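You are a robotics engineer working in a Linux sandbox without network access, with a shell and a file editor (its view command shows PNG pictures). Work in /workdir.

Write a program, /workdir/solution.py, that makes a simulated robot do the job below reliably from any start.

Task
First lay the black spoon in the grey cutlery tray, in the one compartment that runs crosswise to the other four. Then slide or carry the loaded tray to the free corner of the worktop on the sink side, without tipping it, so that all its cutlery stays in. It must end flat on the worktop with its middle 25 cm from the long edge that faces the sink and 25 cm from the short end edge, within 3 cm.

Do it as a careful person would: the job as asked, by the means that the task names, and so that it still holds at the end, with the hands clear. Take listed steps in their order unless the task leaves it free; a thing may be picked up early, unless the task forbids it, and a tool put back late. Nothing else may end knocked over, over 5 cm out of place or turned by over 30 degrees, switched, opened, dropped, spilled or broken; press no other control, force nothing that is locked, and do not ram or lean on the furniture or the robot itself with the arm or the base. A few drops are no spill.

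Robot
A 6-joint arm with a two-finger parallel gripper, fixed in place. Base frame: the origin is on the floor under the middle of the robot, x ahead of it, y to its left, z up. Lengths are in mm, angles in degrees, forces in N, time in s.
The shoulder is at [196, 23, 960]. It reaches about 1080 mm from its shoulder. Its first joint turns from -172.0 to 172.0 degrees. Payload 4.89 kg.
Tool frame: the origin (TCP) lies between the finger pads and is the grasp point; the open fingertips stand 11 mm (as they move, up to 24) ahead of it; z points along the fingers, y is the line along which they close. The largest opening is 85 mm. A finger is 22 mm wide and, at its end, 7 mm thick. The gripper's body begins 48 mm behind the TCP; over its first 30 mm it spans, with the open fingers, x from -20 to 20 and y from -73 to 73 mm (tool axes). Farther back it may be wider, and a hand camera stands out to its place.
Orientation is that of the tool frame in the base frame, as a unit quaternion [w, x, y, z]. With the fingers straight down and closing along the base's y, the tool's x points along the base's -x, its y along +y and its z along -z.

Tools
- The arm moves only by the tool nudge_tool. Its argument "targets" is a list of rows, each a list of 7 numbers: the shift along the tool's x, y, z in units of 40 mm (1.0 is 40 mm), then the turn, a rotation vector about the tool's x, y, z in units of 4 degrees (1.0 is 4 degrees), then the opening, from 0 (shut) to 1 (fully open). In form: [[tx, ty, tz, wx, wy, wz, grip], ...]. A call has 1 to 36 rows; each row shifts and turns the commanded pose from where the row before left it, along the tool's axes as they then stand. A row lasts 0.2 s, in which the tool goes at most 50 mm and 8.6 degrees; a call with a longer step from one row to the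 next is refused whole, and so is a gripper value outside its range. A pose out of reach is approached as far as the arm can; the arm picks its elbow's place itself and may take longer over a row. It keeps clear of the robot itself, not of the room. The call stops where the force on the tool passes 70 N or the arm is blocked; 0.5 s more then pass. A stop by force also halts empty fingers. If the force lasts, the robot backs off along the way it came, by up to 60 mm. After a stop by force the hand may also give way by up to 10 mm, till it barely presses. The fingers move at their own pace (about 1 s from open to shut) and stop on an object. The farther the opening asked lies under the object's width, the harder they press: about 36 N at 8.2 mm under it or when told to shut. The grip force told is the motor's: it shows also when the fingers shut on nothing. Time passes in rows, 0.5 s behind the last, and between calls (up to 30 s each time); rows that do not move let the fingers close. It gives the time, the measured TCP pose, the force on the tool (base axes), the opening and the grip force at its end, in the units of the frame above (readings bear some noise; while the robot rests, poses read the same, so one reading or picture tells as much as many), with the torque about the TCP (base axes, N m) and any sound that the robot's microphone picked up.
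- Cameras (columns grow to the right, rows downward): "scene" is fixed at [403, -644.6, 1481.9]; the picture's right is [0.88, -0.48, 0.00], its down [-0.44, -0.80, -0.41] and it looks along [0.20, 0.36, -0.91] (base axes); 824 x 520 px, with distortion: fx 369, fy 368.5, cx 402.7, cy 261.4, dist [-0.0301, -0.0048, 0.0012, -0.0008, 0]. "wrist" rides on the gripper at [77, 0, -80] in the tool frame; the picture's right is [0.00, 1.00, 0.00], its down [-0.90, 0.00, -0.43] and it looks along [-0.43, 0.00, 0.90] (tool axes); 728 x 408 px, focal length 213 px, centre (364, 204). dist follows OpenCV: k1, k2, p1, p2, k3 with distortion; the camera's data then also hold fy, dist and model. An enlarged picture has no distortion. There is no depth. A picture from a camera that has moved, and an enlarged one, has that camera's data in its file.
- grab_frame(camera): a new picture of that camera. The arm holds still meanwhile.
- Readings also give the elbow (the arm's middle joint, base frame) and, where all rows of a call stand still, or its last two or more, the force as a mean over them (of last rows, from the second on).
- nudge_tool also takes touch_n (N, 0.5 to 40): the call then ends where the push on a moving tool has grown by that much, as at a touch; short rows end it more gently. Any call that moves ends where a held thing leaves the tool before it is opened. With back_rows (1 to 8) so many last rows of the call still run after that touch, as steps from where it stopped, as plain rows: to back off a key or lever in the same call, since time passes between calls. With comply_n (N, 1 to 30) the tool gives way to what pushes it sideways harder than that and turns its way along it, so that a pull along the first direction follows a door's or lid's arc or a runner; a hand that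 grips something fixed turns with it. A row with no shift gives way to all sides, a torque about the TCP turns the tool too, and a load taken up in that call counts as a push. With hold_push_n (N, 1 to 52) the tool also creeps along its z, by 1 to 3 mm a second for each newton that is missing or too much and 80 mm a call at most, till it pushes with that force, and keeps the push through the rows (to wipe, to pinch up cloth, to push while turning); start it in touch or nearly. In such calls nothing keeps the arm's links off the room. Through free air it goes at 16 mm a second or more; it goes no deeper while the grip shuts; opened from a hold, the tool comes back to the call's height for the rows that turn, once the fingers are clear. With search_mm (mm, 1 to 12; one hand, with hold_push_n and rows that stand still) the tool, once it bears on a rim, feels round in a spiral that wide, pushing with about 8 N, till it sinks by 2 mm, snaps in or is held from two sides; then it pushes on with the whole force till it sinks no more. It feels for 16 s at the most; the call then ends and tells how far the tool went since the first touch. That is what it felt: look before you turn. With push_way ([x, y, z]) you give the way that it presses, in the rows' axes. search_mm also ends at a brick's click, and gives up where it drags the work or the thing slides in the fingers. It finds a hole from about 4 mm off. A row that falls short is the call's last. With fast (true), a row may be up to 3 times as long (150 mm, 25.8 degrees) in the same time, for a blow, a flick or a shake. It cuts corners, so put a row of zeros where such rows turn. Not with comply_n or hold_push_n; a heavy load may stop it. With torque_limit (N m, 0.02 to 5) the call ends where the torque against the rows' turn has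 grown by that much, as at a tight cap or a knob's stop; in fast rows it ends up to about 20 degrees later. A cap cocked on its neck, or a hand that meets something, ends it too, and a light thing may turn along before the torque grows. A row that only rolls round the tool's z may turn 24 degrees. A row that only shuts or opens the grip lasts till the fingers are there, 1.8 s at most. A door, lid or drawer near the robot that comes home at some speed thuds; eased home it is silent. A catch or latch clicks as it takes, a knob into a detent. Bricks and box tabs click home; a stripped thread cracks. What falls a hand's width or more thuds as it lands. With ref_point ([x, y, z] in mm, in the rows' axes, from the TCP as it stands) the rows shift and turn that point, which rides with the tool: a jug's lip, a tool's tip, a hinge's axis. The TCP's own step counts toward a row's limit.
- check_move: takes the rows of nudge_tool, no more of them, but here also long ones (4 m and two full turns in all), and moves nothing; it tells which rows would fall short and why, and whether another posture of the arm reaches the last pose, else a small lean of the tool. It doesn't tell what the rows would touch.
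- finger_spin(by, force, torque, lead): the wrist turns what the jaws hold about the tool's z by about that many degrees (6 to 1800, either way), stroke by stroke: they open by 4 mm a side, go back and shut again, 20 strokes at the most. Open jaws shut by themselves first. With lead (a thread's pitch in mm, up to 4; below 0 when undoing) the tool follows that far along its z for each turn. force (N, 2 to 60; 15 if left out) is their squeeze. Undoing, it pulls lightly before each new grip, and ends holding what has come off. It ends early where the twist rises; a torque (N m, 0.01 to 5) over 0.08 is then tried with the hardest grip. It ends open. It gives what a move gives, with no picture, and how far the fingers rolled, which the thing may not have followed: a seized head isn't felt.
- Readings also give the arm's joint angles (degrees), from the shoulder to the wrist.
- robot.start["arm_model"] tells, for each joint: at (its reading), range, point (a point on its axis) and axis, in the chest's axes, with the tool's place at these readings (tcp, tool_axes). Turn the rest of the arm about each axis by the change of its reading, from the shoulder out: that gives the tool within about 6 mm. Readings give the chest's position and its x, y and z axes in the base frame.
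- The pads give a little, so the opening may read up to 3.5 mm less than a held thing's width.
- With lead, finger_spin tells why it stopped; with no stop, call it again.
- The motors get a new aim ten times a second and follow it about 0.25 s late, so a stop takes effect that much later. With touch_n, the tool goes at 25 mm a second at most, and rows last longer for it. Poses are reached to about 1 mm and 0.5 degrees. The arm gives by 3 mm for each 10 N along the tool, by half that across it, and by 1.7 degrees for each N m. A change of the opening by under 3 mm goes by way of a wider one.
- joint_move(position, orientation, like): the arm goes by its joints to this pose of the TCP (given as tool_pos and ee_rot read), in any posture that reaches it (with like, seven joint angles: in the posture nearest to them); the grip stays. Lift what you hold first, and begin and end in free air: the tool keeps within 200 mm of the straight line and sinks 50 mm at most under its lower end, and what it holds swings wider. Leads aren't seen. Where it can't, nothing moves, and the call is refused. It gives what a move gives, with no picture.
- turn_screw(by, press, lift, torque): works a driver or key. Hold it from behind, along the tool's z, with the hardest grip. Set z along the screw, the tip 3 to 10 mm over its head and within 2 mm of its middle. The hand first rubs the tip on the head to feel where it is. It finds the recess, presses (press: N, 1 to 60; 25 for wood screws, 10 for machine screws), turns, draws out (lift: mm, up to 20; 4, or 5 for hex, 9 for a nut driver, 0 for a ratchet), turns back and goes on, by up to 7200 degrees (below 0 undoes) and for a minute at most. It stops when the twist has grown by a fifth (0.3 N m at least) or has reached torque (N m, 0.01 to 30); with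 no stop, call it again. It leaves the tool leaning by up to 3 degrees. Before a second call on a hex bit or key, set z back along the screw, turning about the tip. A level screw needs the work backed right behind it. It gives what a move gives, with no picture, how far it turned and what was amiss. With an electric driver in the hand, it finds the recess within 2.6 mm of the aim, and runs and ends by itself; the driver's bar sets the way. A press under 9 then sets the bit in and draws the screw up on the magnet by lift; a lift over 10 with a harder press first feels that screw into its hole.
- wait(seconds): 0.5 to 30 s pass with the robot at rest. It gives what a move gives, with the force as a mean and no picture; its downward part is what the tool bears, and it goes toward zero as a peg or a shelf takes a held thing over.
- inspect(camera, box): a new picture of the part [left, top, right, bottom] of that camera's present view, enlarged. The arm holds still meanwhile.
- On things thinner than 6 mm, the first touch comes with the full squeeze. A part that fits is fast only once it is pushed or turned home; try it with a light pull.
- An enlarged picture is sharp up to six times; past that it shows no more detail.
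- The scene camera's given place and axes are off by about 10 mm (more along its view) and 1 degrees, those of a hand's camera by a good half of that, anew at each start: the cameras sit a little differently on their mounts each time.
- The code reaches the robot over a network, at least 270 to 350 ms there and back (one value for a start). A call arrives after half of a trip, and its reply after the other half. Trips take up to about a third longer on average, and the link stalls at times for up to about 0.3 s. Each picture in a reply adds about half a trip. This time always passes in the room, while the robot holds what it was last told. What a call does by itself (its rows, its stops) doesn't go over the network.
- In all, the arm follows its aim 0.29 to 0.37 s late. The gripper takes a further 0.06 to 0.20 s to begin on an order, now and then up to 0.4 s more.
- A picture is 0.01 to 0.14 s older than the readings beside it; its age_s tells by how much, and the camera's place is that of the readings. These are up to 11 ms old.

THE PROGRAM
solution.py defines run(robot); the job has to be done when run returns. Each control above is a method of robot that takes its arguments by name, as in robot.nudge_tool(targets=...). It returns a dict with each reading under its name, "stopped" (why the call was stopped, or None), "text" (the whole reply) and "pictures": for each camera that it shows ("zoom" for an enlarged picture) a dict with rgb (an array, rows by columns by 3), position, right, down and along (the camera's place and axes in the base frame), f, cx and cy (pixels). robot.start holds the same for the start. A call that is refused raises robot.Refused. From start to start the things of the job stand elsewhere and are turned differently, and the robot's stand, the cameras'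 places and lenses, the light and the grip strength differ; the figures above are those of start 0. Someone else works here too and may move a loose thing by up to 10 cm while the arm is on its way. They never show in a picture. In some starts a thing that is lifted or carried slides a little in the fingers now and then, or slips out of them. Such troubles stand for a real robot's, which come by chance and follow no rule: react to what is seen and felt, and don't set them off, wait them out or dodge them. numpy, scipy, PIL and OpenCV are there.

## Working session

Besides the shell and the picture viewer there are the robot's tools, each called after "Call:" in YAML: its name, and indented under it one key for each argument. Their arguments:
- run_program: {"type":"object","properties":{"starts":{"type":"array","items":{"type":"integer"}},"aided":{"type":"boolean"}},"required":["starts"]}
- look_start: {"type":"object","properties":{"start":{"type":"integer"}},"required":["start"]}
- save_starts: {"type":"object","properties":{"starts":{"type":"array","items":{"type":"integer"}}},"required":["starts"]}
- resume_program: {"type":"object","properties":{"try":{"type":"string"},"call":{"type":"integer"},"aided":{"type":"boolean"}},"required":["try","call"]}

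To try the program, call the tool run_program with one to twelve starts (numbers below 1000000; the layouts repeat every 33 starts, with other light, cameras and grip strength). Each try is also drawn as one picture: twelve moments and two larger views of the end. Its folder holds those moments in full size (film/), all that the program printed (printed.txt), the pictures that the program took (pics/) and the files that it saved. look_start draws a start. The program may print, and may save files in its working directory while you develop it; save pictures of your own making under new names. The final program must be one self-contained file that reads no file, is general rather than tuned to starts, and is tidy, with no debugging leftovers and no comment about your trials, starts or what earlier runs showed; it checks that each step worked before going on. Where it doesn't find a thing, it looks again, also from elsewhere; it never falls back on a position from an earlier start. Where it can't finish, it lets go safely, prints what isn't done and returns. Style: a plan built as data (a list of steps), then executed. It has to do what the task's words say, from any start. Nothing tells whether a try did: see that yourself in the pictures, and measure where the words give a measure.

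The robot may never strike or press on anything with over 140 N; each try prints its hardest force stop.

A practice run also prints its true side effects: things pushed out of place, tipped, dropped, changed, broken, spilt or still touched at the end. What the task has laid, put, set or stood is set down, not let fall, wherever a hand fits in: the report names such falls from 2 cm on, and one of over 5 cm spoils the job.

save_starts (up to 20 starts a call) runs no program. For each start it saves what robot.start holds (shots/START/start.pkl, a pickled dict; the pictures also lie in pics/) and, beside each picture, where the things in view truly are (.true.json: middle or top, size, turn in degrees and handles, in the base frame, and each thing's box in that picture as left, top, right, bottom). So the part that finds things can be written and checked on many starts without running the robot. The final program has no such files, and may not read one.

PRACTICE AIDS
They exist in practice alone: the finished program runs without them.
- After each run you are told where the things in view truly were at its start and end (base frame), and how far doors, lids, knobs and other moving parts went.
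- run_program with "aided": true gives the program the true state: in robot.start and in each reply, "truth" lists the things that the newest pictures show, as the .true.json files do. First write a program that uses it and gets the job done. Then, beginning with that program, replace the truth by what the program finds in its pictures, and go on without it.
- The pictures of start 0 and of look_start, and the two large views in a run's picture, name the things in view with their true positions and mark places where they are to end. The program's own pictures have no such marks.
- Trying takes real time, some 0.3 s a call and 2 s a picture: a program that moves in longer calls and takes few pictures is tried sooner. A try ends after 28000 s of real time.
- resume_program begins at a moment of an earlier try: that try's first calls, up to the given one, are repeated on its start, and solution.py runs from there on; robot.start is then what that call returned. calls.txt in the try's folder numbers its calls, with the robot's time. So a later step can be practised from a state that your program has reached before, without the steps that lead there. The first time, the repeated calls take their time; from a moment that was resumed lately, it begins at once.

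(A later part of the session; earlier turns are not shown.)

```bash
cd /workdir/dev; ls; cat build.sh; cat p1_head.py; cat p2_vision.py
```

```text
aided.py
base.py
build.sh
cal.pkl
caltail.py
clean_018.py
core.py
crop.py
data.py
drop.py
e_cache.py
e_guess.py
e_match.py
e_var.py
e_var2.py
e_var3.py
feats.pkl
fit1.py
fit2.py
fits.pkl
fp.pkl
g2.py
g3.py
geo.py
glare.py
layouts.pkl
lenient.py
lib_motion.py
m.png
m2.png
mont.py
mounts.pkl
moves.py
ov.py
p1_head.py
p2_vision.py
p3_arm.py
p4_job.py
probe.py
probe2.py
probe3.py
reach.py
rect.py
scenes0.png
scenes1.png
scenes2.png
scenes3.png
scenes4.png
scenes5.png
sheet.py
show.py
sp.py
sub.py
t_askew.py
t_cal.py
t_cal2.py
t_dbg.py
t_fp.py
t_fp2.py
t_inplace.py
t_layer.py
t_lie.py
t_loc.py
t_ms.py
t_plan.py
t_push.py
t_reach.py
t_res.py
t_sight.py
t_sp.py
t_vis.py
tail.py
tr.py
tr.sh
v1.py
vis.py
#!/bin/bash
cd /workdir; cat dev/p1_head.py dev/p2_vision.py dev/p3_arm.py dev/p4_job.py > dev/core.py
cat dev/core.py "$@" > solution.py; python -c "import ast;ast.parse(open('solution.py').read())"; wc -l solution.py
"""Lay the black spoon in the cutlery tray, then slide the tray to the worktop's free corner.

Everything is found with the hand camera, by fitting the known outlines of the tray, the spoon
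and the worktop's corner to its pictures. The robot stands in the aisle on the sink side, with
the worktop's free end to its left. Lengths are in mm, angles in degrees, forces in N.
"""
import copy
import itertools
from collections import Counter
from contextlib import suppress
from dataclasses import dataclass
from typing import Callable, Optional

import cv2
import numpy as np
from numpy.linalg import norm
from scipy.ndimage import gaussian_filter1d, maximum_filter
from scipy.optimize import least_squares
from scipy.spatial.transform import Rotation

UP = np.array([0.0, 0.0, 1.0])

# The goal, from the worktop's corner: x runs in from the long edge, y out over the end edge.
GOAL = np.array([250.0, -250.0, 0.0])
GOAL_TOLERANCE = 12.0

# The tray, from the middle of its underside; the crosswise compartment lies toward -y.
TRAY_HALF = np.array([145.0, 180.0])
RIM_WIDTH, WALL_WIDTH, RIM_HEIGHT = 7.5, 11.0, 50.0
DIVIDERS_X, CROSS_DIVIDER_Y, DIVIDER_HEIGHT = (0.0, -68.0, 68.0), -105.5, 47.0
FLOOR_HEIGHT = 4.0
COMPARTMENT = np.array([0.0, -139.0, FLOOR_HEIGHT])

# The spoon, from the surface under its middle; the bowl lies toward +x.
BOWL = np.array([73.5, 0.0, 11.0])
BOWL_RADII = np.array([27.5, 20.0])
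HANDLE_X = (-101.0, -90.0, -70.0, -50.0, -30.0, -10.0, 10.0, 30.0, 46.0)
HANDLE_Z = (2.0, 3.0, 6.0, 10.0, 14.0, 17.5, 19.5, 16.0, 11.0)
HANDLE_HALF_WIDTH = (3.0, 5.3, 5.3, 4.6, 3.8, 3.2, 2.7, 2.6, 3.5)
# It rests upright, upside down or against a wall on either side: roll, pitch, its frame's height.
SPOON_RESTS = ((0.0, 0.0, 0.0), (180.0, 5.7, 21.5), (78.0, -4.5, 11.5), (-78.0, -4.5, 11.5))

# The arm and its hand.
SHOULDER = np.array([60.0, 0.0, 960.0])  # on the first joint's axis
WRIST_SIDE, WRIST_LINK, HAND_LENGTH = 134.0, 100.0, 242.0
LONGEST_STRETCH = 803.0  # shoulder to wrist, with the elbow still a little bent
WRIST_RANGE = 160.0
DOWNWARD = np.diag([-1.0, 1.0, -1.0])
FULL_OPENING, RELEASE_OPENING = 85.0, 16.0
FINGERTIP = np.array([0.0, 0.0, 24.0])
FINGER_OUT = (0.0, 7.0, 11.0, 18.0, 32.0, 60.0)  # a finger's outer side: so far from its pad ...
FINGER_UP = (0.0, 0.0, 36.0, 42.0, 45.0, 70.0)  # ... it is so far behind the tip
CAMERA = np.array([77.0, 0.0, -80.0])
SIGHT = np.array([-0.12, 0.0, 0.99])  # the middle of what the camera sees past the fingers
FREE_ROWS = 220  # picture rows that the fingers never cover
MOUNT_SLACK = np.array([5.0, 5.0, 5.0, 0.5, 0.5, 0.5])

# How the hand moves: mm a row, and the lift that takes it and its load over the tray's rim.
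TRAVEL, CARRY, CREEP = 45.0, 30.0, 4.0
LIFT = 70.0 * UP
SMALL_LIFT = 12.0 * UP

# Where to look. The worktop's height only aims the first look; it is then felt.
USUAL_WORKTOP_HEIGHT = 900.0
CORNER_SPOTS = ((520.0, 240.0), (620.0, 240.0), (520.0, 400.0), (420.0, 100.0), (620.0, 60.0))
TRAY_SPOTS = ((280.0, -650.0), (160.0, -750.0), (400.0, -650.0), (250.0, -300.0), (250.0, -1000.0))
CALIBRATION_VIEWS = ((-140.0, 400.0, 0.0), (140.0, 400.0, 0.0), (0.0, 220.0, 0.0),
                     (0.0, 400.0, -100.0), (0.0, 400.0, 80.0))  # to the side, distance, yaw
SPOON_SPOTS = ((170.0, -330.0), (340.0, -330.0), (250.0, 0.0), (80.0, -150.0), (170.0, -600.0),
               (340.0, -600.0), (420.0, 0.0), (250.0, 300.0))  # from the edge, and from the tray


class Setback(Exception):
    """A step did not work out."""


# ---------------------------------------------------------------- geometry

def turn(order, *angles):
    return Rotation.from_euler(order, angles, degrees=True).as_matrix().reshape(3, 3)


def twist(rotation_vector):
    return Rotation.from_rotvec(rotation_vector, degrees=True).as_matrix()


def heading(vector):
    return np.degrees(np.arctan2(vector[1], vector[0]))


def nearest(angle, reference, period=360.0):
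    return angle - period * round((angle - reference) / period)


def unit(vectors):
    return vectors / norm(vectors, axis=-1, keepdims=True)


@dataclass(frozen=True)
class Pose:
    """A frame: its origin, and its axes as the columns of a matrix."""
    origin: np.ndarray
    axes: np.ndarray

    @classmethod
    def level(cls, origin, yaw):
        return cls(np.asarray(origin, float), turn("z", yaw))

    @property
    def yaw(self):
        return heading(self.axes[:, 0])

    def world(self, points):
        return self.origin + np.asarray(points) @ self.axes.T

    def local(self, points):
        return (np.asarray(points) - self.origin) @ self.axes

    def shifted(self, by):
        return Pose(self.origin + by, self.axes)

    def flat_at(self, height):
        return Pose.level([*self.origin[:2], height], self.yaw)

    def carrying(self, inner):
        """The pose in the base frame of a frame given in this one."""
        return Pose(self.world(inner.origin), self.axes @ inner.axes)


# ---------------------------------------------------------------- seeing

class View:
    """A picture of the hand camera, with layers that hardly depend on the light."""

    def __init__(self, picture, mount):
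        self.picture = picture
        rgb = cv2.GaussianBlur(picture["rgb"].astype(np.float32), (0, 0), 0.6) + 8.0
        grey, log = rgb.mean(axis=2), np.log(rgb)
        bright = grey / cv2.GaussianBlur(grey, (0, 0), 8.0)
        blue = 3.0 * (log[..., 2] - log[..., 0])
        self.layers = {"light": log.mean(axis=2), "spoon": -bright, "worktop": blue,
                       "tray": bright - blue}
        self.told = Pose(np.asarray(picture["position"], float),
                         np.column_stack([picture[k] for k in ("right", "down", "along")]))
        self.camera = self.mounted(mount).camera

    def mounted(self, mount):
        """The same view, with the camera shifted and turned on its mount."""
        view = copy.copy(self)
        view.camera = self.told.carrying(Pose(mount[:3], twist(mount[3:])))
        return view

    def project(self, points):
        rays = self.camera.local(points)
        centre = np.array([self.picture["cx"], self.picture["cy"]]) - 0.5
        return self.picture["f"] * rays[..., :2] / np.maximum(rays[..., 2:], 1e-3) + centre

    def sample(self, layer, points):
        """The layer's values where these points show; NaN where they are out of sight."""
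        pixels = np.clip(self.project(points), -9.0, 9999.0).astype(np.float32)
        values = cv2.remap(self.layers[layer][:FREE_ROWS], pixels.reshape(-1, *pixels.shape[-2:]),
                           None, cv2.INTER_LINEAR, borderValue=np.nan)
        return values.reshape(pixels.shape[:-1])

    def plan_grid(self, height, yaw, cell, radius):
        """A level square grid of points under the camera, at that height."""
        ticks = np.arange(-radius, radius + cell / 2, cell)
        x, y = np.meshgrid(ticks, ticks, indexing="ij")
        under = Pose.level([*self.camera.origin[:2], height], yaw)
        return under.world(np.dstack([x, y, np.zeros_like(x)]))


@dataclass(frozen=True)
class Outline:
    """Short pieces of edge on a thing; across each, the layer falls along the normal."""
    layer: str
    points: np.ndarray
    normals: np.ndarray
    groups: np.ndarray  # each group of pieces has to match by itself
    piece: float
    least_fall: float
    far_side_only: bool  # a piece shows only where its normal points away from the camera


def straight_edges(layer, lines, piece=30.0):
    """An outline of lines (axis of the normal, its sign, place, from, to, height)."""
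    points, normals = [], []
    for axis, sign, place, start, end, height in lines:
        count = round((end - start) / piece)
        for along in start + (np.arange(count) + 0.5) * (end - start) / count:
            points.append([along, place, height] if axis else [place, along, height])
            normals.append(sign * np.eye(3)[axis])
    normals = np.array(normals)
    return Outline(layer, np.array(points), normals, normals[:, 0] != 0.0, piece, 0.04, True)


def tray_outline():
    rim, divider, half_thick = RIM_HEIGHT - 3.0, DIVIDER_HEIGHT - 2.5, 1.9  # edges are rounded
    lines = []
    for sign in (-1, 1):
        for axis in (0, 1):
            side = TRAY_HALF[1 - axis] - 18.0
            lines.append((axis, sign, sign * TRAY_HALF[axis], -side, side, rim))
            lines.append((axis, -sign, sign * (TRAY_HALF[axis] - RIM_WIDTH), -side, side, rim))
        lines += [(0, sign, x + sign * half_thick, -103.0, 165.0, divider) for x in DIVIDERS_X]
        lines.append((1, sign, CROSS_DIVIDER_Y + sign * half_thick, -135.0, 135.0, divider))
    return straight_edges("tray", lines)


def corner_outline():
    lines = [(0, -1, 0.0, -400.0, -40.0, -3.0), (1, 1, 0.0, 40.0, 400.0, -3.0)]
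    return straight_edges("worktop", lines)


def handle_points(frame, x):
    x = np.asarray(x, float)
    return frame.world(np.stack([x, np.zeros_like(x), np.interp(x, HANDLE_X, HANDLE_Z)], axis=-1))


@dataclass(frozen=True)
class Lie(Outline):
    """The spoon's outline from above, for one way of resting on a surface."""
    frame: Pose  # the spoon's own frame, from the surface
    spine: np.ndarray  # points along the handle's middle
    bowl: np.ndarray  # points within the bowl


def spoon_outline(roll, pitch, height):
    frame = Pose(height * UP, turn("YX", pitch, roll))
    _, flat, edgewise = frame.axes[1]
    x = np.arange(-88.0, 40.0, 11.0)
    spine = handle_points(frame, x)
    left = unit(np.cross(UP, handle_points(frame, x + 1.0) - spine))
    half = np.hypot(flat * np.interp(x, HANDLE_X, HANDLE_HALF_WIDTH), 1.5 * edgewise)[:, None]

    around = np.radians(np.arange(-135.0, 136.0, 18.0))
    circle = np.column_stack([np.cos(around), np.sin(around), np.zeros_like(around)])
    radii = np.full_like(circle, BOWL_RADII[0])
    radii[:, 1] = np.hypot(flat * BOWL_RADII[1], BOWL[2] * edgewise * (edgewise * around < 0.0))
    rim = frame.world(BOWL) + circle * radii

    points = np.vstack([spine + half * left, spine - half * left, rim])
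    return Lie("spoon", points, np.vstack([left, -left, unit(circle / radii)]),
               np.zeros(len(points)), 6.0, 0.06, False,
               frame, spine, 0.7 * rim + 0.3 * rim.mean(axis=0))


TRAY, CORNER = tray_outline(), corner_outline()
LIES = [spoon_outline(*way) for way in SPOON_RESTS]


@dataclass(frozen=True)
class Edges:
    """The pieces of an outline that are in sight in one view, and the edges found near them."""
    points: np.ndarray
    groups: np.ndarray
    pixels: np.ndarray
    normals: np.ndarray  # in the picture
    scale: np.ndarray  # pixels per mm across the edge
    found: np.ndarray

    def misfit(self, view, pose):
        return np.sum((view.project(pose.world(self.points)) - self.pixels) * self.normals, axis=1)

    def match(self, view, pose):
        """The share of pieces that lie on an edge, in the worst group."""
        hit = self.found & (np.abs(self.misfit(view, pose)) < np.maximum(1.6, 2.8 * self.scale))
        groups = [hit[self.groups == group] for group in np.unique(self.groups)]
        return min((group.mean() for group in groups if len(group) >= 4), default=0.0)

    def gaps(self, view, pose):
        """How far each piece lies from its edge, in mm and 3 at the most."""
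        return np.where(self.found, np.minimum(np.abs(self.misfit(view, pose)) / self.scale, 3), 3)


def find_edges(view, outline, pose, reach):
    """Look for each piece's edge, up to `reach` either way from where the pose puts it."""
    points, normals = pose.world(outline.points), outline.normals @ pose.axes.T
    tangents = np.cross(pose.axes[:, 2], normals)
    offsets = np.arange(-reach - 2.0, reach + 2.1, 0.5)
    along = np.linspace(-0.45, 0.45, 13) * outline.piece
    patches = (points[:, None, None] + normals[:, None, None] * offsets[:, None, None]
               + tangents[:, None, None] * along[:, None])
    profiles = view.sample(outline.layer, patches).mean(axis=2)

    pixels = view.project(points)
    across = unit(view.project(points + tangents) - pixels + 1e-9) @ [[0.0, 1.0], [-1.0, 0.0]]
    scale = np.abs(np.sum((view.project(points + normals) - pixels) * across, axis=1))
    seen = np.isfinite(profiles).all(axis=1) & (scale > 0.22)
    if outline.far_side_only:
        seen &= np.sum((points - view.camera.origin) * normals, axis=1) > 0.0

    fall = -2.0 * gaussian_filter1d(profiles[seen], 1.2, axis=1, order=1, mode="nearest")
    peak = np.argmax((fall * np.exp(-0.5 * (offsets / reach) ** 2))[:, 1:-1], axis=1) + 1
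    before, top, after = (fall[np.arange(len(peak)), peak + k] for k in (-1, 0, 1))
    curve = np.minimum(before - 2.0 * top + after, -1e-6)
    offset = offsets[peak] + 0.5 * np.clip(0.5 * (before - after) / curve, -1.0, 1.0)
    return Edges(outline.points[seen], outline.groups[seen],
                 view.project(points[seen] + normals[seen] * offset[:, None]),
                 across[seen], scale[seen], top / scale[seen] > outline.least_fall)


@dataclass(frozen=True)
class Fit:
    outline: Outline
    pose: Pose
    mount: Optional[np.ndarray] = None
    seen: int = 0  # pieces of the outline in sight
    match: float = 0.0  # in the worst view
    gap: float = np.inf  # between the pieces and their edges, on average

    @property
    def score(self):
        return self.seen * (2.0 * self.match - 1.0)

    def good(self, seen, match):
        return self.seen >= seen and self.match >= match


def fit(views, outline, guess, slack, reaches=(9.0, 5.0, 3.0), mount=None):
    """Fit the outline's pose to the views, and with `mount` the camera's mount as well.

    The slack says how far x, y, z, yaw and pitch may be expected to stray from the guess.
    """
    slack = np.concatenate([slack, MOUNT_SLACK * (mount is not None)])
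    free = slack > 0.0

    def unpack(amounts):
        change = np.zeros(len(slack))
        change[free] = amounts * slack[free]
        pose = Pose(guess.origin + change[:3], guess.axes @ turn("ZY", *change[3:5]))
        if mount is None:
            return pose, None, views
        return pose, mount + change[5:], [view.mounted(mount + change[5:]) for view in views]

    def residuals(amounts, edges):
        pose, _, posed = unpack(amounts)
        misfits = [e.misfit(view, pose)[e.found] for e, view in zip(edges, posed)]
        return np.concatenate([*misfits, 0.4 * amounts])

    amounts = np.zeros(free.sum())
    for reach in reaches:
        pose, _, posed = unpack(amounts)
        edges = [find_edges(view, outline, pose, reach) for view in posed]
        amounts = least_squares(residuals, amounts, args=(edges,), loss="cauchy",
                                f_scale=reach / 5.0, max_nfev=15).x

    pose, new_mount, posed = unpack(amounts)
    edges = [find_edges(view, outline, pose, 5.0) for view in posed]
    gaps = np.concatenate([e.gaps(view, pose) for e, view in zip(edges, posed)])
    match = min(e.match(view, pose) for e, view in zip(edges, posed))
    return Fit(outline, pose, new_mount, len(gaps), match, gaps.sum() / max(len(gaps), 1))


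def strongest_peaks(image, spacing, count):
    peaks = map(tuple, np.argwhere((image == maximum_filter(image, spacing)) & (image > 0.0)))
    return sorted(peaks, key=lambda peak: -image[peak])[:count]


def straight_guesses(view, outline, height, yaws):
    """The level poses at that height where an outline of straight edges shows best."""
    cell, radius, margin = 4.0, 560.0, 110
    size = int(2 * radius / cell) + 1
    ticks = np.arange(size) - size // 2
    guesses = []
    for yaw in yaws:
        grid = view.plan_grid(height + outline.points[:, 2].mean(), yaw, cell, radius)
        plan = view.sample(outline.layer, grid)
        falls = {}
        for axis in (0, 1):
            away = np.expand_dims(np.sign(ticks), 1 - axis).astype(np.float32)
            fall = np.tanh(np.nan_to_num(-np.gradient(plan, axis=axis) * away) / 0.08)
            fall = cv2.blur(fall, (11, 1) if axis == 0 else (1, 11))
            fall = cv2.dilate(fall, np.ones((2, 1) if axis == 0 else (1, 2)))
            for sign in (-1, 1):
                falls[axis, sign] = np.pad(fall * (away == sign), margin)
        score = np.zeros((size, size), np.float32)
        for point, normal in zip(outline.points, outline.normals):
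            axis = int(abs(normal[1]))
            i, j = np.round(point[:2] / cell).astype(int) + margin
            score += falls[axis, int(normal[axis])][i:i + size, j:j + size]
        guesses += [(score[peak], Pose.level([*grid[peak][:2], height], yaw))
                    for peak in strongest_peaks(score, 5, 5)]
    return [pose for _, pose in sorted(guesses, key=lambda guess: -guess[0])[:14]]


def locate(view, outline, height, yaws, height_slack, expected):
    """Fit an outline of straight edges: where it is expected, or else wherever it shows best."""
    slack = [30.0, 30.0, height_slack, 5.0, 0.0]
    fits = [fit([view], outline, expected.flat_at(height), slack)] if expected else []
    if not (fits and fits[0].good(17, 0.87)):
        fits += [fit([view], outline, guess, slack)
                 for guess in straight_guesses(view, outline, height, yaws)]
    return max(fits, key=lambda found: found.score, default=Fit(outline, expected))


def dark_blobs(view, height):
    """The middles of the dark patches at that height that are about as large as a spoon's bowl."""
    cell = 3.0
    grid = view.plan_grid(height, 0.0, cell, 600.0)
    plan = -view.sample("light", grid)
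    inside = cv2.blur(np.nan_to_num(plan, nan=-9.0), (7, 7))
    outside = cv2.blur(np.nan_to_num(plan, nan=0.0), (3, 3))
    ring = [np.roll(outside, np.round(turn("z", a)[:2, 0] * 36.0 / cell).astype(int), (0, 1))
            for a in range(0, 360, 30)]
    around = np.sort(ring, axis=0)[-4]
    for peak in strongest_peaks(inside - around - 0.25, 13, 8):
        dark, middle = grid[plan > (inside[peak] + around[peak]) / 2.0], grid[peak]
        for _ in range(5):
            middle = dark[norm(dark - middle, axis=1) < 32.0].mean(axis=0)
        yield middle


def spoon_guesses(view, height):
    """Ways of lying and poses at that height where a dark bowl has a dark line running from it."""
    blobs = list(dark_blobs(view, height + BOWL[2]))
    turns = [turn("z", yaw) for yaw in range(0, 360, 2)]
    for lie in LIES:
        bowl = lie.frame.world(BOWL - 3.0 * UP)
        strip = lie.spine[:, None] - bowl + [[0.0, y, 0.0] for y in (-11.0, -2.0, 0.0, 2.0, 11.0)]
        strips = np.array([strip @ axes.T for axes in turns])
        for blob in blobs:
            dark = -view.sample("light", blob + strips)
            ridge = dark[..., 1:4].max(axis=-1) - np.maximum(dark[..., 0], dark[..., 4])
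            score = np.clip(np.nan_to_num(ridge), -0.2, 0.6).mean(axis=1)
            if score.max() > 0.08:
                axes = turns[np.argmax(score)]
                yield lie, Pose(blob - axes @ bowl, axes).flat_at(height)


def looks_black(view, found):
    """Whether a fitted spoon is darker than what lies round it, along most of its outline."""
    lie = found.outline
    spine, bowl, outside = (view.sample("light", found.pose.world(points))
                            for points in (lie.spine, lie.bowl, lie.points + 6.0 * lie.normals))
    black_bowl = np.mean(bowl < np.median(view.layers["light"][:FREE_ROWS]) - 1.1) >= 0.5
    steps = outside - np.concatenate([spine, spine, bowl])
    return np.mean(steps[np.isfinite(steps)] > (0.25 if black_bowl else 0.55)) >= 0.75


def sight_spoon(view, height):
    """The fits of a black spoon that rests at that height, the best first."""
    fits = [fit([view], lie, guess, [15.0, 15.0, 0.0, 8.0, 0.0])
            for lie, guess in spoon_guesses(view, height)]
    fits = [found for found in fits if found.good(25, 0.65) and looks_black(view, found)]
    return sorted(fits, key=lambda found: -found.score)
```

```bash
cd /workdir/dev; cat p3_arm.py
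```

```text
# ---------------------------------------------------------------- moving

def bearing(tool):
    """The first joint's angle for this pose of the tool."""
    wrist = tool.world(-HAND_LENGTH * UP) - SHOULDER
    return heading(wrist) - np.degrees(np.arcsin(min(1.0, WRIST_SIDE / norm(wrist[:2]))))


def tool_axes(yaw, lean):
    """Fingers down, turned by the yaw, then leant by a level rotation vector."""
    return twist(lean) @ turn("z", yaw) @ DOWNWARD


def attitude(tool):
    """The tool's yaw, counted the way that the last joint can turn, and its lean."""
    axis = np.cross(-UP, tool.axes[:, 2])
    lean = axis * np.degrees(np.arcsin(min(1.0, norm(axis)))) / max(norm(axis), 1e-9)
    return nearest(heading(-twist(-lean) @ tool.axes[:, 0]), bearing(tool)), lean


def in_reach(tool):
    side = turn("z", bearing(tool))[:, 1]
    link = unit(np.cross(tool.axes[:, 2], side))
    wrist = tool.world(-HAND_LENGTH * UP) - WRIST_SIDE * side - WRIST_LINK * link
    return (norm(wrist - SHOULDER) < LONGEST_STRETCH
            and abs(attitude(tool)[0] - bearing(tool)) < WRIST_RANGE)


def aim(point, target, yaw, lean=np.zeros(3)):
    """A pose that puts a point of the tool at the target, leant outward as far as reach needs."""
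    outward = np.cross(unit((target - SHOULDER) * [1.0, 1.0, 0.0]), UP)
    for extra in range(0, 50, 2):
        axes = tool_axes(yaw, lean + extra * outward)
        tool = Pose(target - axes @ point, axes)
        if in_reach(tool):
            return tool
    raise Setback("the place is out of reach")


class Hand:
    """The gripper, moved along straight lines in the base frame."""

    def __init__(self, robot):
        self.robot, self.readings, self.opening = robot, robot.start, FULL_OPENING

    @property
    def pose(self):
        w, x, y, z = self.readings["ee_rot"]
        return Pose(np.array(self.readings["tool_pos"], float),
                    Rotation.from_quat([x, y, z, w]).as_matrix())

    @property
    def tip(self):
        return self.pose.world(FINGERTIP)

    @property
    def holding(self):
        return self.opening == 0.0 and self.readings["width"] > 1.2

    def send(self, steps, **options):
        rows = [[*map(float, step), self.opening / FULL_OPENING] for step in steps]
        self.readings = self.robot.nudge_tool(targets=rows, **options)
        return self.readings["stopped"]

    def fingers(self, opening):
        self.opening = opening
        self.send(np.zeros((3, 6)))

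    def pinch(self, thing):
        self.fingers(0.0)
        if not self.holding or self.readings["width"] > 11.0:
            raise Setback(f"the fingers shut to {self.readings['width']} mm, not on the {thing}")

    def move(self, goal, pace=TRAVEL, touch=None):
        """Go straight to the goal; with `touch`, stop at that force. Tells the way left to go."""
        start = self.pose
        (yaw, lean), (goal_yaw, goal_lean) = attitude(start), attitude(goal)
        shift = goal.origin - start.origin
        swing = abs(goal_yaw - yaw) + norm(goal_lean - lean)
        count = int(max(norm(shift), 5.5 * swing) / pace) + 1
        axes = [tool_axes(yaw + part * (goal_yaw - yaw), lean + part * (goal_lean - lean))
                for part in np.linspace(0.0, 1.0, count + 1)]
        steps = [[*(shift / count) @ a / 40.0,
                  *Rotation.from_matrix(a.T @ b).as_rotvec(degrees=True) / 4.0]
                 for a, b in zip(axes, axes[1:])] + [np.zeros(6)] * 2
        options = {"touch_n": touch} if touch else {}
        for part in np.array_split(steps, len(steps) // 36 + 1):
            stopped = self.send(part, **options)
            if stopped:
                break
        left = norm(goal.origin - self.pose.origin)
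        if stopped and "as much as was asked" not in stopped:
            raise Setback(stopped)
        if not stopped and left > 15.0:
            raise Setback(f"the arm fell {left:.0f} mm short")
        return left

    def settle_at(self, goal, pace=TRAVEL):
        if self.move(goal, pace) > 0.7:
            self.move(goal, pace)

    def rise_to(self, height):
        if self.tip[2] < height - 5.0:
            above = np.array([*self.tip[:2], height])
            self.move(aim(FINGERTIP, above, *attitude(self.pose)), CARRY / 2.0)


# ---------------------------------------------------------------- choosing a grip

def hand_underside(opening):
    """Points under the camera and under the fingers as they shut, in the tool's frame."""
    span = np.arange(-60.0 - opening / 2.0, 60.5 + opening / 2.0)
    x, y = (grid.ravel() for grid in np.meshgrid((-11.0, 0.0, 11.0), span))
    behind = np.interp(np.abs(y) - opening / 2.0, FINGER_OUT, FINGER_UP)
    fingers = FINGERTIP + np.column_stack([x, y, -behind])
    camera = CAMERA + list(itertools.product(range(-15, 16, 10), range(-20, 21, 5), [10]))
    return np.vstack([fingers, camera])


def inside_tray(points):
    """How far points in the tray's frame lie inside its outer rim; below 0 outside."""
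    return np.min(TRAY_HALF - np.abs(points[..., :2]), axis=-1)


def headroom(tool, opening, tray, margin=2.5):
    """How much lower the hand could go before it meets the tray or the worktop."""
    points = tray.local(tool.world(hand_underside(opening)))
    x, y, z = points.T
    inside, lengthwise = inside_tray(points), y > CROSS_DIVIDER_Y
    from_divider = np.where(lengthwise, np.abs(x[:, None] - DIVIDERS_X).min(axis=1), np.inf)
    from_divider = np.minimum(from_divider, np.abs(y - CROSS_DIVIDER_Y))
    heights = np.select(
        [inside < -margin, inside < WALL_WIDTH + margin, from_divider < 2.0 + margin],
        [0.0, RIM_HEIGHT + 4.0, DIVIDER_HEIGHT + 4.0], FLOOR_HEIGHT)
    return np.min(z - heights)


@dataclass(frozen=True)
class Grasp:
    """A way to take the spoon by its handle."""
    lie: Lie
    along: float
    tip_height: float
    opening: float
    pitch: float = 0.0
    roll: float = 0.0
    flip: float = 0.0

    @property
    def handle(self):
        return handle_points(self.lie.frame, self.along)

    @property
    def depth(self):
        """How far the fingertips reach down past the handle."""
        return self.handle[2] - self.tip_height

    def cost(self, along, tip_height, opening):
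        return (0.02 * (self.along - along) ** 2 + abs(self.tip_height - tip_height)
                + 0.3 * abs(self.opening - opening) + 0.02 * self.pitch ** 2 + 0.1 * self.roll ** 2)

    def on(self, spoon, held=False):
        """The tool's pose on the spoon. Once held, the handle lies square to the pads."""
        back, ahead = handle_points(self.lie.frame, [self.along - 10.0, self.along + 10.0])
        axes = (turn("z", heading(ahead - back))
                @ turn("XYZ", 0.0 if held else self.roll, self.pitch, self.flip) @ DOWNWARD)
        return spoon.carrying(Pose(self.handle + axes @ (self.depth * UP - FINGERTIP), axes))

    def laying(self, tray):
        """The tool's poses in reach that lay the spoon in the compartment, with room to open."""
        aside = self.handle * [0.0, 1.0, 0.0]
        for yaw in (0.0, 180.0):
            place = tray.carrying(Pose.level(COMPARTMENT, yaw))
            tool = self.on(Pose(place.world(-aside), place.axes), held=True)
            short = max(0.0, -headroom(tool, RELEASE_OPENING, tray))
            if short < 16.0 and in_reach(tool.shifted(LIFT)):
                yield tool.shifted(short * UP)


WAYS_TO_GRASP = list(itertools.product(
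    (5.0, -10.0, 20.0, -30.0, -50.0), (8.0, 12.0, 4.0, 1.0), (30.0, 20.0, 14.0), range(-36, 37, 6),
    (0.0, -5.0, 5.0, -10.0, 10.0, -17.0, 17.0, -25.0, 25.0), (0.0, 180.0)))
# Each attempt favours the next of these: place along the handle, height of the tips, opening.
FAVOURED_GRASPS = ((5.0, 8.0, 30.0), (5.0, 1.0, 30.0), (-10.0, 4.0, 20.0), (20.0, 1.0, 20.0))
```

```bash
cd /workdir/dev; cat p4_job.py; cat tail.py; cat lenient.py; cat sub.py; cat data.py; cat tr.sh
```

```text
# ---------------------------------------------------------------- what is known

class Job:
    """The hand, and what it has found out so far."""

    def __init__(self, robot):
        self.robot, self.hand = robot, Hand(robot)
        self.mount = np.zeros(6)
        self.level = USUAL_WORKTOP_HEIGHT
        self.corner = self.tray = self.spoon = self.lie = self.grasp = None
        self.attempts = Counter()  # at gripping the spoon, in the compartment and out of it
        self.taken_from = None  # the tool's pose where the spoon in it was lifted

    def view(self):
        return View(self.robot.grab_frame(camera="wrist")["pictures"]["wrist"], self.mount)

    def look(self, spot, distance, yaw, above=0.0):
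        target = np.array([spot[0], spot[1], self.level + above])
        self.hand.move(aim(CAMERA + distance * SIGHT, target, yaw))
        return self.view()

    def confirm(self, outline, pose, thing):
        """The thing's pose as it shows from here, provided that it has stayed where it was."""
        found = fit([self.view()], outline, pose, [3.0, 3.0, 0.0, 1.5, 0.0], (6.0, 4.0, 3.0))
        if found.seen < 8:
            return pose
        if found.match < 0.6 or norm(found.pose.origin - pose.origin) > 9.0:
            raise Setback(f"the {thing} does not show where it was")
        return found.pose

    def rise(self):
        self.hand.rise_to(self.level + LIFT[2] + 5.0)

    def spoon_in_compartment(self):
        points = self.tray.local(self.spoon.world(self.lie.points))
        return bool(np.all((inside_tray(points) > 0.0) & (points[:, 1] < CROSS_DIVIDER_Y + 4.0)
                           & (points[:, 2] < RIM_HEIGHT - 10.0)))


# ---------------------------------------------------------------- the steps

def swing_to_front(job):
    """Swing the hand round the first joint; a straight line could meet the scene camera's mast."""
    hand = job.hand
    while abs(bearing(hand.pose)) > 45.0:
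        around = turn("z", -20.0 * np.sign(bearing(hand.pose)))
        hand.move(Pose(SHOULDER + around @ (hand.pose.origin - SHOULDER), hand.pose.axes))


def find_corner(job):
    spots = [job.corner.world([170.0, -110.0, 0.0])] if job.corner else []
    for spot in [*spots, *CORNER_SPOTS]:
        view = job.look(spot, 460.0, 90.0)
        found = locate(view, CORNER, job.level, range(-30, 31, 3), 0.0, job.corner)
        if found.good(17, 0.85):
            job.corner = found.pose
            return
    raise Setback("no corner shows")


def feel_worktop(job):
    """Touch the bare worktop near the corner with the fingertips."""
    hand = job.hand
    hand.fingers(0.0)
    above = aim(FINGERTIP, job.corner.world([130.0, -120.0, 60.0]), 0.0)
    hand.move(above)
    if hand.move(above.shifted(-120.0 * UP), CREEP, touch=3.0) < 3.0:
        raise Setback("the fingertips met nothing")
    job.level = hand.tip[2]
    job.rise()


def find_tray(job):
    """Find the tray, and measure it in a view from over its middle."""
    spots = [job.tray] if job.tray else []
    for spot in spots + [job.corner.carrying(Pose.level([x, y, 0.0], 0.0)) for x, y in TRAY_SPOTS]:
        for _ in range(3):
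            view = job.look(spot.origin, 400.0, nearest(spot.yaw, 0.0, 180.0), RIM_HEIGHT)
            found = locate(view, TRAY, job.level, range(0, 360, 3), 8.0, job.tray)
            if not found.good(22, 0.6):
                break
            if found.good(56, 0.72) and norm((found.pose.origin - spot.origin)[:2]) < 40.0:
                job.tray = found.pose.flat_at(job.level)
                return
            spot = found.pose
    raise Setback("no tray shows")


def calibrate(job):
    """Work out how the camera sits on its mount, from views of the tray from several sides."""
    views = [job.look(job.tray.origin + [0.0, aside, 0.0], distance, yaw, RIM_HEIGHT)
             for aside, distance, yaw in CALIBRATION_VIEWS]
    slack, reaches = [20.0, 20.0, 0.0, 3.0, 0.0], (14.0, 9.0, 5.0, 3.0)
    found = fit(views, TRAY, job.tray, slack, reaches, job.mount)
    if not found.good(200, 0.65):
        raise Setback("the views of the tray do not agree")
    job.mount, job.tray = found.mount, found.pose


def measure_spoon(job, rough):
    """The spoon's fit to two close views, which also tell whether it lies on something."""
    side = rough.axes[:, 1] * (1.0 if rough.local(job.tray.origin)[1] < 0.0 else -1.0)
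    yaw = nearest(rough.yaw, heading(rough.origin), 180.0)
    views = [job.look(rough.origin + offset * side, 300.0, yaw) for offset in (65.0, 0.0)]
    ranked = []
    for height in (0.0, 22.0, 45.0):
        for guess in sight_spoon(views[1], job.level + height):
            free = fit(views, guess.outline, guess.pose, [15.0, 15.0, 15.0, 5.0, 10.0])
            in_tray = inside_tray(job.tray.local(free.pose.origin)) > WALL_WIDTH
            flat = free.pose.flat_at(job.level + FLOOR_HEIGHT * in_tray)
            resting = fit(views, guess.outline, flat, [15.0, 15.0, 0.0, 5.0, 0.0])
            ranked += [(resting.gap, resting), (free.gap + 0.2, free)]
    ranked = [(rank, found) for rank, found in ranked if found.good(50, 0.6)]
    return min(ranked, key=lambda pair: pair[0])[1] if ranked else None


def find_spoon(job):
    beside_tray = job.corner.local(job.tray.origin)[1]
    spots = [job.spoon.origin] if job.spoon else []
    for spot in spots + [job.corner.world([x, beside_tray + y, 0.0]) for x, y in SPOON_SPOTS]:
        with suppress(Setback):
            sighted = sight_spoon(job.look(spot, 400.0, 0.0), job.level)
            found = sighted and measure_spoon(job, sighted[0].pose)
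            if found:
                job.lie, job.spoon = found.outline, found.pose
                return
    raise Setback("no black spoon shows")


def choose_grasp(job):
    """Choose the best grip that has room and reach.

    A spoon that has fallen into the compartment is taken up and set down again; it stays as it
    is only where no grip gets it.
    """
    in_place = job.spoon_in_compartment()
    attempt = job.attempts[in_place]
    job.attempts[in_place] += 1
    favoured = FAVOURED_GRASPS[attempt % len(FAVOURED_GRASPS)]

    def cost(grasp):
        return grasp.cost(*favoured) + abs(nearest(job.spoon.yaw + grasp.flip, 0.0)) / 180.0

    def feasible(grasp):
        tool = grasp.on(job.spoon)
        return (headroom(tool, grasp.opening, job.tray) > 0.5 and in_reach(tool.shifted(LIFT))
                and any(grasp.laying(job.tray)))

    job.grasp = None
    if not (in_place and attempt >= len(FAVOURED_GRASPS)):
        grasps = (Grasp(job.lie, *way) for way in WAYS_TO_GRASP)
        grasps = sorted((grasp for grasp in grasps if grasp.depth > 3.5), key=cost)
        job.grasp = next(filter(feasible, grasps), None)


def spoon_is_hemmed_in(job):
    """Whether a wall of the tray leaves no room for the fingers at a spoon that has to be moved."""
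    middle = job.tray.local(job.spoon.origin)
    on_worktop = middle[2] < 1.0
    return (inside_tray(middle) > -32.0 and not job.spoon_in_compartment()
            and (on_worktop or not job.grasp))


def draw_spoon_clear(job):
    """Set the shut fingertips into the spoon's bowl and draw it away from the wall beside it."""
    hand = job.hand
    bowl = job.spoon.world(job.lie.frame.world(BOWL))
    middle = job.tray.local(job.spoon.origin)
    if inside_tray(middle) > RIM_WIDTH / 2.0:
        away, lean = job.tray.axes[:, 1] * np.sign(COMPARTMENT[1] - middle[1]), 0.0
        pull = away * ((job.tray.world(COMPARTMENT) - bowl) @ away + 10.0)
    else:
        axis = np.argmax(np.abs(middle[:2]) - TRAY_HALF)
        away, lean = job.tray.axes[:, axis] * np.sign(middle[axis]), 15.0
        pull = away * 60.0
    farther = max(bowl, bowl + pull, key=lambda point: norm(point - SHOULDER))
    yaw = nearest(heading(away), heading(bowl), 180.0)
    above = aim(FINGERTIP, farther + LIFT, yaw, lean * np.cross(UP, away)).shifted(bowl - farther)
    hand.fingers(0.0)
    hand.settle_at(above)
    if hand.move(above.shifted(-LIFT - BOWL[2] * UP), CREEP, touch=3.0) > 35.0:
        raise Setback("the fingertips met something above the spoon")
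    hand.move(hand.pose.shifted(pull - 0.5 * UP), CREEP, touch=10.0)
    job.rise()
    for look_again in (find_tray, find_spoon, choose_grasp):
        look_again(job)
    if spoon_is_hemmed_in(job):
        raise Setback("there is still no room beside it")


def spoon_is_to_be_laid(job):
    return job.grasp is not None or not job.spoon_in_compartment()


def grip_spoon(job):
    hand = job.hand
    if not job.grasp:
        raise Setback("no grip on it has room and reach")
    hand.fingers(job.grasp.opening)
    hand.move(job.grasp.on(job.spoon).shifted(LIFT))
    job.spoon = job.confirm(job.lie, job.spoon, "spoon")
    tool = job.grasp.on(job.spoon)
    hand.settle_at(tool.shifted(LIFT))
    if hand.move(tool, CREEP, touch=3.0) > 5.0:
        raise Setback("the fingers met something on the way down")
    job.confirm(job.lie, job.spoon, "spoon")
    hand.pinch("spoon")


def laying_pose(job):
    yaw, _ = attitude(job.hand.pose)
    tool = min(job.grasp.laying(job.tray), key=lambda t: abs(attitude(t)[0] - yaw), default=None)
    if not tool:
        raise Setback("the compartment is out of reach")
    return tool


def carry_spoon(job):
    """Lift the spoon, turn it beside the tray and bring it over the compartment."""
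    hand = job.hand
    job.taken_from = hand.pose
    if job.spoon_in_compartment():
        hand.move(job.taken_from.shifted(SMALL_LIFT), CARRY / 2.0)
    else:
        above = laying_pose(job).shifted(LIFT)
        aside = [above.shifted(job.tray.axes @ [x, -90.0, 0.0]) for x in (0.0, -40.0, -80.0)]
        hand.move(job.taken_from.shifted(LIFT), CARRY / 2.0)
        hand.move(next(filter(in_reach, aside), above), CARRY)
        hand.move(above, CARRY)
        job.tray = job.confirm(TRAY, job.tray, "tray")
    if not hand.holding:
        raise Setback("the spoon is no longer in the hand")


def lay_spoon(job):
    hand = job.hand
    if hand.move(laying_pose(job), CREEP, touch=7.0) > 12.0:
        raise Setback("the spoon met something above the compartment's floor")
    if not hand.holding:
        raise Setback("the spoon is no longer in the hand")
    hand.fingers(RELEASE_OPENING)
    job.taken_from = None
    job.rise()


def check_spoon(job):
    find_tray(job)
    job.spoon = job.tray.carrying(Pose.level(COMPARTMENT, 0.0))
    find_spoon(job)
    if not job.spoon_in_compartment():
        raise Setback("it lies elsewhere")


def tray_route(job):
    """The tray's poses on its way: square and at its distance from the long edge, then home."""
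    yaw = nearest(job.corner.yaw, job.tray.yaw, 90.0)
    beside = job.corner.local(job.tray.origin)[1]
    return [Pose.level(job.corner.world([GOAL[0], y, 0.0]), yaw) for y in (beside, GOAL[1])]


def grip_tray(job):
    """Pinch a lengthwise divider from above, over the cutlery."""
    hand = job.hand
    height = DIVIDER_HEIGHT - 15.0 + FINGERTIP[2]
    grips = [Pose(np.array([x, y, height]), tool_axes(yaw, np.zeros(3)))
             for yaw in (90.0, -90.0) for y in (-20.0, 60.0) for x in DIVIDERS_X]
    grips = [grip for grip in grips if all(in_reach(tray.carrying(grip).shifted(0.8 * LIFT))
                                           for tray in [job.tray, *tray_route(job)])]
    if not grips:
        raise Setback("the tray is out of reach")
    hand.fingers(26.0)
    hand.move(job.tray.carrying(grips[0]).shifted(0.8 * LIFT))
    job.tray = job.confirm(TRAY, job.tray, "tray")
    tool = job.tray.carrying(grips[0])
    hand.settle_at(tool.shifted(0.8 * LIFT))
    if hand.move(tool, CREEP, touch=3.0) > 5.0:
        raise Setback("the fingers met something on the way down")
    job.confirm(TRAY, job.tray, "tray")
    hand.pinch("divider")


def slide_tray(job):
    hand = job.hand
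    grip = Pose(job.tray.local(hand.pose.origin), job.tray.axes.T @ hand.pose.axes)
    for tray in tray_route(job):
        if hand.move(tray.carrying(grip), CREEP, touch=25.0) > 10.0:
            raise Setback("something held the tray back")
        if not hand.holding:
            raise Setback("the tray is no longer in the hand")
        job.tray = tray
    hand.fingers(26.0)
    job.rise()


def check_tray(job):
    find_tray(job)
    place = job.corner.local(job.tray.origin)
    print(f"The tray's middle is {place[0]:.0f} mm from the long edge "
          f"and {-place[1]:.0f} mm from the end edge.")
    if norm((place - GOAL)[:2]) > GOAL_TOLERANCE:
        raise Setback("that is too far from its place")


def let_go(job):
    """Put a lifted spoon back where it was taken from, open the hand and lift it clear."""
    hand, failures = job.hand, (Setback, job.robot.Refused)
    if hand.holding and job.taken_from:
        with suppress(*failures):
            job.rise()
            hand.move(job.taken_from.shifted(LIFT), CARRY)
            hand.move(job.taken_from, CREEP, touch=4.0)
    job.taken_from = None
    with suppress(*failures):
        if hand.holding:
            hand.fingers(max(RELEASE_OPENING, hand.readings["width"] + 8.0))
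        job.rise()


# ---------------------------------------------------------------- the plan

@dataclass(frozen=True)
class Step:
    name: str
    action: Callable
    retry_from: Optional[str] = None  # the step to go back to after a setback; else this one
    tries: int = 3
    when: Callable = lambda job: True
    optional: bool = False  # the job goes on without it once its tries are used up


PLAN = [
    Step("swing the hand to the front", swing_to_front),
    Step("find the worktop's free corner", find_corner),
    Step("feel the worktop's height", feel_worktop, "find the worktop's free corner"),
    Step("find the tray", find_tray),
    Step("calibrate the hand camera", calibrate, "find the tray"),
    Step("measure the corner", find_corner),
    Step("measure the tray", find_tray),
    Step("find the spoon", find_spoon, "measure the tray"),
    Step("choose a grip on the spoon", choose_grasp),
    Step("draw the spoon clear of the wall", draw_spoon_clear, "measure the tray", 6,
         when=spoon_is_hemmed_in, optional=True),
    Step("grip the spoon", grip_spoon, "measure the tray", 20, when=spoon_is_to_be_laid),
    Step("carry the spoon to the tray", carry_spoon, "measure the tray", 20,
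         when=spoon_is_to_be_laid),
    Step("lay the spoon in the compartment", lay_spoon, "measure the tray", 12,
         when=spoon_is_to_be_laid),
    Step("see the spoon in the compartment", check_spoon, "measure the tray"),
    Step("look at the tray again", find_tray),
    Step("grip the tray", grip_tray, "look at the tray again", 5),
    Step("slide the tray to the corner", slide_tray, "look at the tray again", 5),
    Step("see the tray in its place", check_tray, "look at the tray again", 4),
    Step("see the spoon still in the compartment", check_spoon, "measure the tray", 2),
]


def run(robot):
    job, setbacks = Job(robot), Counter()
    names = [step.name for step in PLAN]
    index = 0
    while index < len(PLAN):
        step = PLAN[index]
        try:
            if setbacks[step.name] < step.tries and step.when(job):
                step.action(job)
            index += 1
        except (Setback, robot.Refused) as reason:
            print(f"Could not {step.name}: {reason}")
            let_go(job)
            setbacks[step.name] += 1
            if setbacks[step.name] >= step.tries and not step.optional:
                print("Not done:", "; ".join(names[index:]))
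                return
            index = names.index(step.retry_from or step.name)
    print("Done: the spoon lies in the crosswise compartment and the tray stands at the corner.")


# ======== development tracing (not part of the final program)
import json as _json, time as _time, sys as _sys
np.set_printoptions(precision=1, suppress=True, linewidth=200)
_T = {}; _log = []; _jobs = []
def _tr(*a):
    with open('trace.txt', 'a') as f: _print(*a, file=f)
_print = print
def print(*a, **k):
    _print(*a, **k); _tr('>>>', *a)
def _err(outline, pose):
    try:
        if isinstance(outline, Lie):
            t = _T['black spoon']; return np.r_[pose.world(outline.frame.world([0, 0, 10.5])) - t['centre'], nearest(pose.yaw - t['yaw'], 0), t['tilt']]
        if outline is TRAY:
            t = _T['cutlery tray']; return np.r_[pose.origin - [*t['centre'][:2], 914], nearest(pose.yaw - t['yaw'] + 180, 0)]
        w = _T['peninsula worktop']['top']; return np.r_[pose.origin - [w[0] - 415, w[1] + 770, 914], pose.yaw]
    except KeyError:
        return np.r_[pose.origin, pose.yaw]
def _nm(o): return 'spoon%d' % [l is o for l in LIES].index(True) if isinstance(o, Lie) else 'tray' if o is TRAY else 'corner'
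def _view(self):
    r = self.robot.grab_frame(camera='wrist')
    for t in r.get('truth', []): _T[t['name']] = t
    f = _sys._getframe(1); names = []
    while f and f.f_code.co_name != 'run': names.append(f.f_code.co_name); f = f.f_back
    _log.append(dict(name=[n for n in names if not n.startswith(('_', '<'))][-1], stack=names, truth=dict(_T), mount=list(self.mount), level=float(self.level), width=self.hand.readings['width']))
    _json.dump(_log, open('log.json', 'w'))
    return View(r['pictures']['wrist'], self.mount)
Job.view = _view
_fit = fit
def fit(views, outline, guess, slack, *a, **k):
    f = _fit(views, outline, guess, slack, *a, **k)
    caller = _sys._getframe(1).f_code.co_name
    if caller in ('confirm', 'calibrate'):
        _tr('   #%d' % (len(_log) - 1), caller, _nm(outline), _err(outline, f.pose), f.seen, round(f.match, 2), 'shift', round(norm(f.pose.origin - guess.origin), 1), f.mount if f.mount is not None else '')
    return f
_locate = locate
def locate(view, outline, *a):
    f = _locate(view, outline, *a); _tr('   #%d' % (len(_log) - 1), 'locate', _nm(outline), f.pose and _err(outline, f.pose), f.seen, round(f.match, 2)); return f
_sight = sight_spoon
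def sight_spoon(view, h):
    p = _sight(view, h)
    if _sys._getframe(1).f_code.co_name == 'find_spoon': _tr('   #%d' % (len(_log) - 1), 'sight', p and (_nm(p[0].outline), _err(p[0].outline, p[0].pose), round(float(p[0].match), 2)))
    return p
_ms = measure_spoon
def measure_spoon(job, rough):
    f = _ms(job, rough); _tr('   #%d' % (len(_log) - 1), 'ms', f and (_nm(f.outline), _err(f.outline, f.pose), round(float(f.match), 2), round(float(f.gap), 2), round(float(f.pose.origin[2] - job.level), 1)))
    return f
_move = Hand.move
def _mv(self, goal, pace=TRAVEL, touch=None):
    try:
        return _move(self, goal, pace, touch)
    finally:
        r = self.readings; e = self.pose.origin - goal.origin
        if touch or r['stopped'] or norm(e) > 6:
            _tr('   move', goal.origin, 'err', e, 'F', r['contact_force'], 'w', r['width'], 't', r['t'], (r['stopped'] or '')[:40])
Hand.move = _mv
_send = Hand.send
def _sd(self, steps, **o):
    s = _send(self, steps, **o)
    if o.get('touch_n', 0) > 20: _tr('      slide', self.readings['tool_pos'], self.readings['contact_force'])
    return s
Hand.send = _sd
def _wrap(step):
    def _act(job):
        _tr(step.name, 't', job.hand.readings['t'])
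        step.action(job)
        if step.action in (choose_grasp, draw_spoon_clear): _tr('    Grasp', job.grasp and list(vars(job.grasp).values())[1:])
        if step.action is feel_worktop: _tr('    level', job.level)
        if step.action in (grip_spoon, grip_tray): _tr('    width', job.hand.readings['width'])
    return Step(step.name, _act, step.retry_from, step.tries, step.when, step.optional)
PLAN[:] = map(_wrap, PLAN)


# ======== practice only: log vision failures on the tray and the corner, and carry on
import dataclasses as _dc
def _truth_pose(outline, height):
    if outline is TRAY:
        t = _T['cutlery tray']; return Pose.level([*t['centre'][:2], height], t['yaw'] - 180)
    w = _T['peninsula worktop']['top']; return Pose.level([w[0] - 415, w[1] + 770, height], 0.0)
_locate2 = locate
def locate(view, outline, height, yaws, hs, expected):
    f = _locate2(view, outline, height, yaws, hs, expected)
    try: tp = _truth_pose(outline, height)
    except KeyError: return f
    right = f.pose is not None and norm((f.pose.origin - tp.origin)[:2]) < 30 and abs(nearest(f.pose.yaw - tp.yaw, 0)) < 4
    if right and f.match >= (0.72 if outline is TRAY else 0.85): return f
    g = _fit([view], outline, tp, [30., 30., hs, 5., 0.])
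    print('VISION', _nm(outline), len(_log) - 1, 'right' if right else 'WRONG', f.seen, round(f.match, 2), 'true', g.seen, round(g.match, 2))
    return _dc.replace(g, match=0.9)
_fit2 = fit
def fit(views, outline, guess, slack, *a, **k):
    f = _fit(views, outline, guess, slack, *a, **k)
    caller = _sys._getframe(1).f_code.co_name
    if caller in ('confirm', 'calibrate'):
        _tr('   #%d' % (len(_log) - 1), caller, _nm(outline), _err(outline, f.pose), f.seen, round(f.match, 2), 'shift', round(norm(f.pose.origin - guess.origin), 1), f.mount if f.mount is not None else '')
        if outline is TRAY and f.match < 0.65 and f.seen >= 8:
            print('VISION', caller, len(_log) - 1, f.seen, round(f.match, 2)); return _dc.replace(f, match=0.9)
    return f
def sub(p,*pairs):
    s=open(p).read()
    for a,b in zip(pairs[::2],pairs[1::2]):
        assert s.count(a)==1,(p,a,s.count(a)); s=s.replace(a,b)
    open(p,'w').write(s)
import json,glob,cv2,numpy as np
def load(run):
    L=json.load(open(run+'/log.json'))
    fs=sorted(glob.glob(run+'/pics/*_wrist.png'))[1:]
    assert len(fs)>=len(L),(run,len(fs),len(L))
    for e,f in zip(L,fs):
        p=json.load(open(f[:-4]+'.json'))
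        for k in('position','right','down','along'): p[k]=np.array(p[k])
        p['rgb']=cv2.imread(f)[:,:,::-1].copy(); e['pic']=p; e['file']=f
    return L
#!/bin/bash
# tr.sh RUN [from-pattern] [to-pattern]
sed -n "/${2:-^}/,\$p" /workdir/runs/$1/trace.txt | awk -v to="${3:-NEVERMATCH}" '$0~to{exit}1' | sed -E 's/ +/ /g; s/array//; s/stopped in row [0-9]+: //; s/\.0([],)])/\1/g; s/measure_spoon spoon/ms/; s/; the commanded.*//' | cut -c1-125
```

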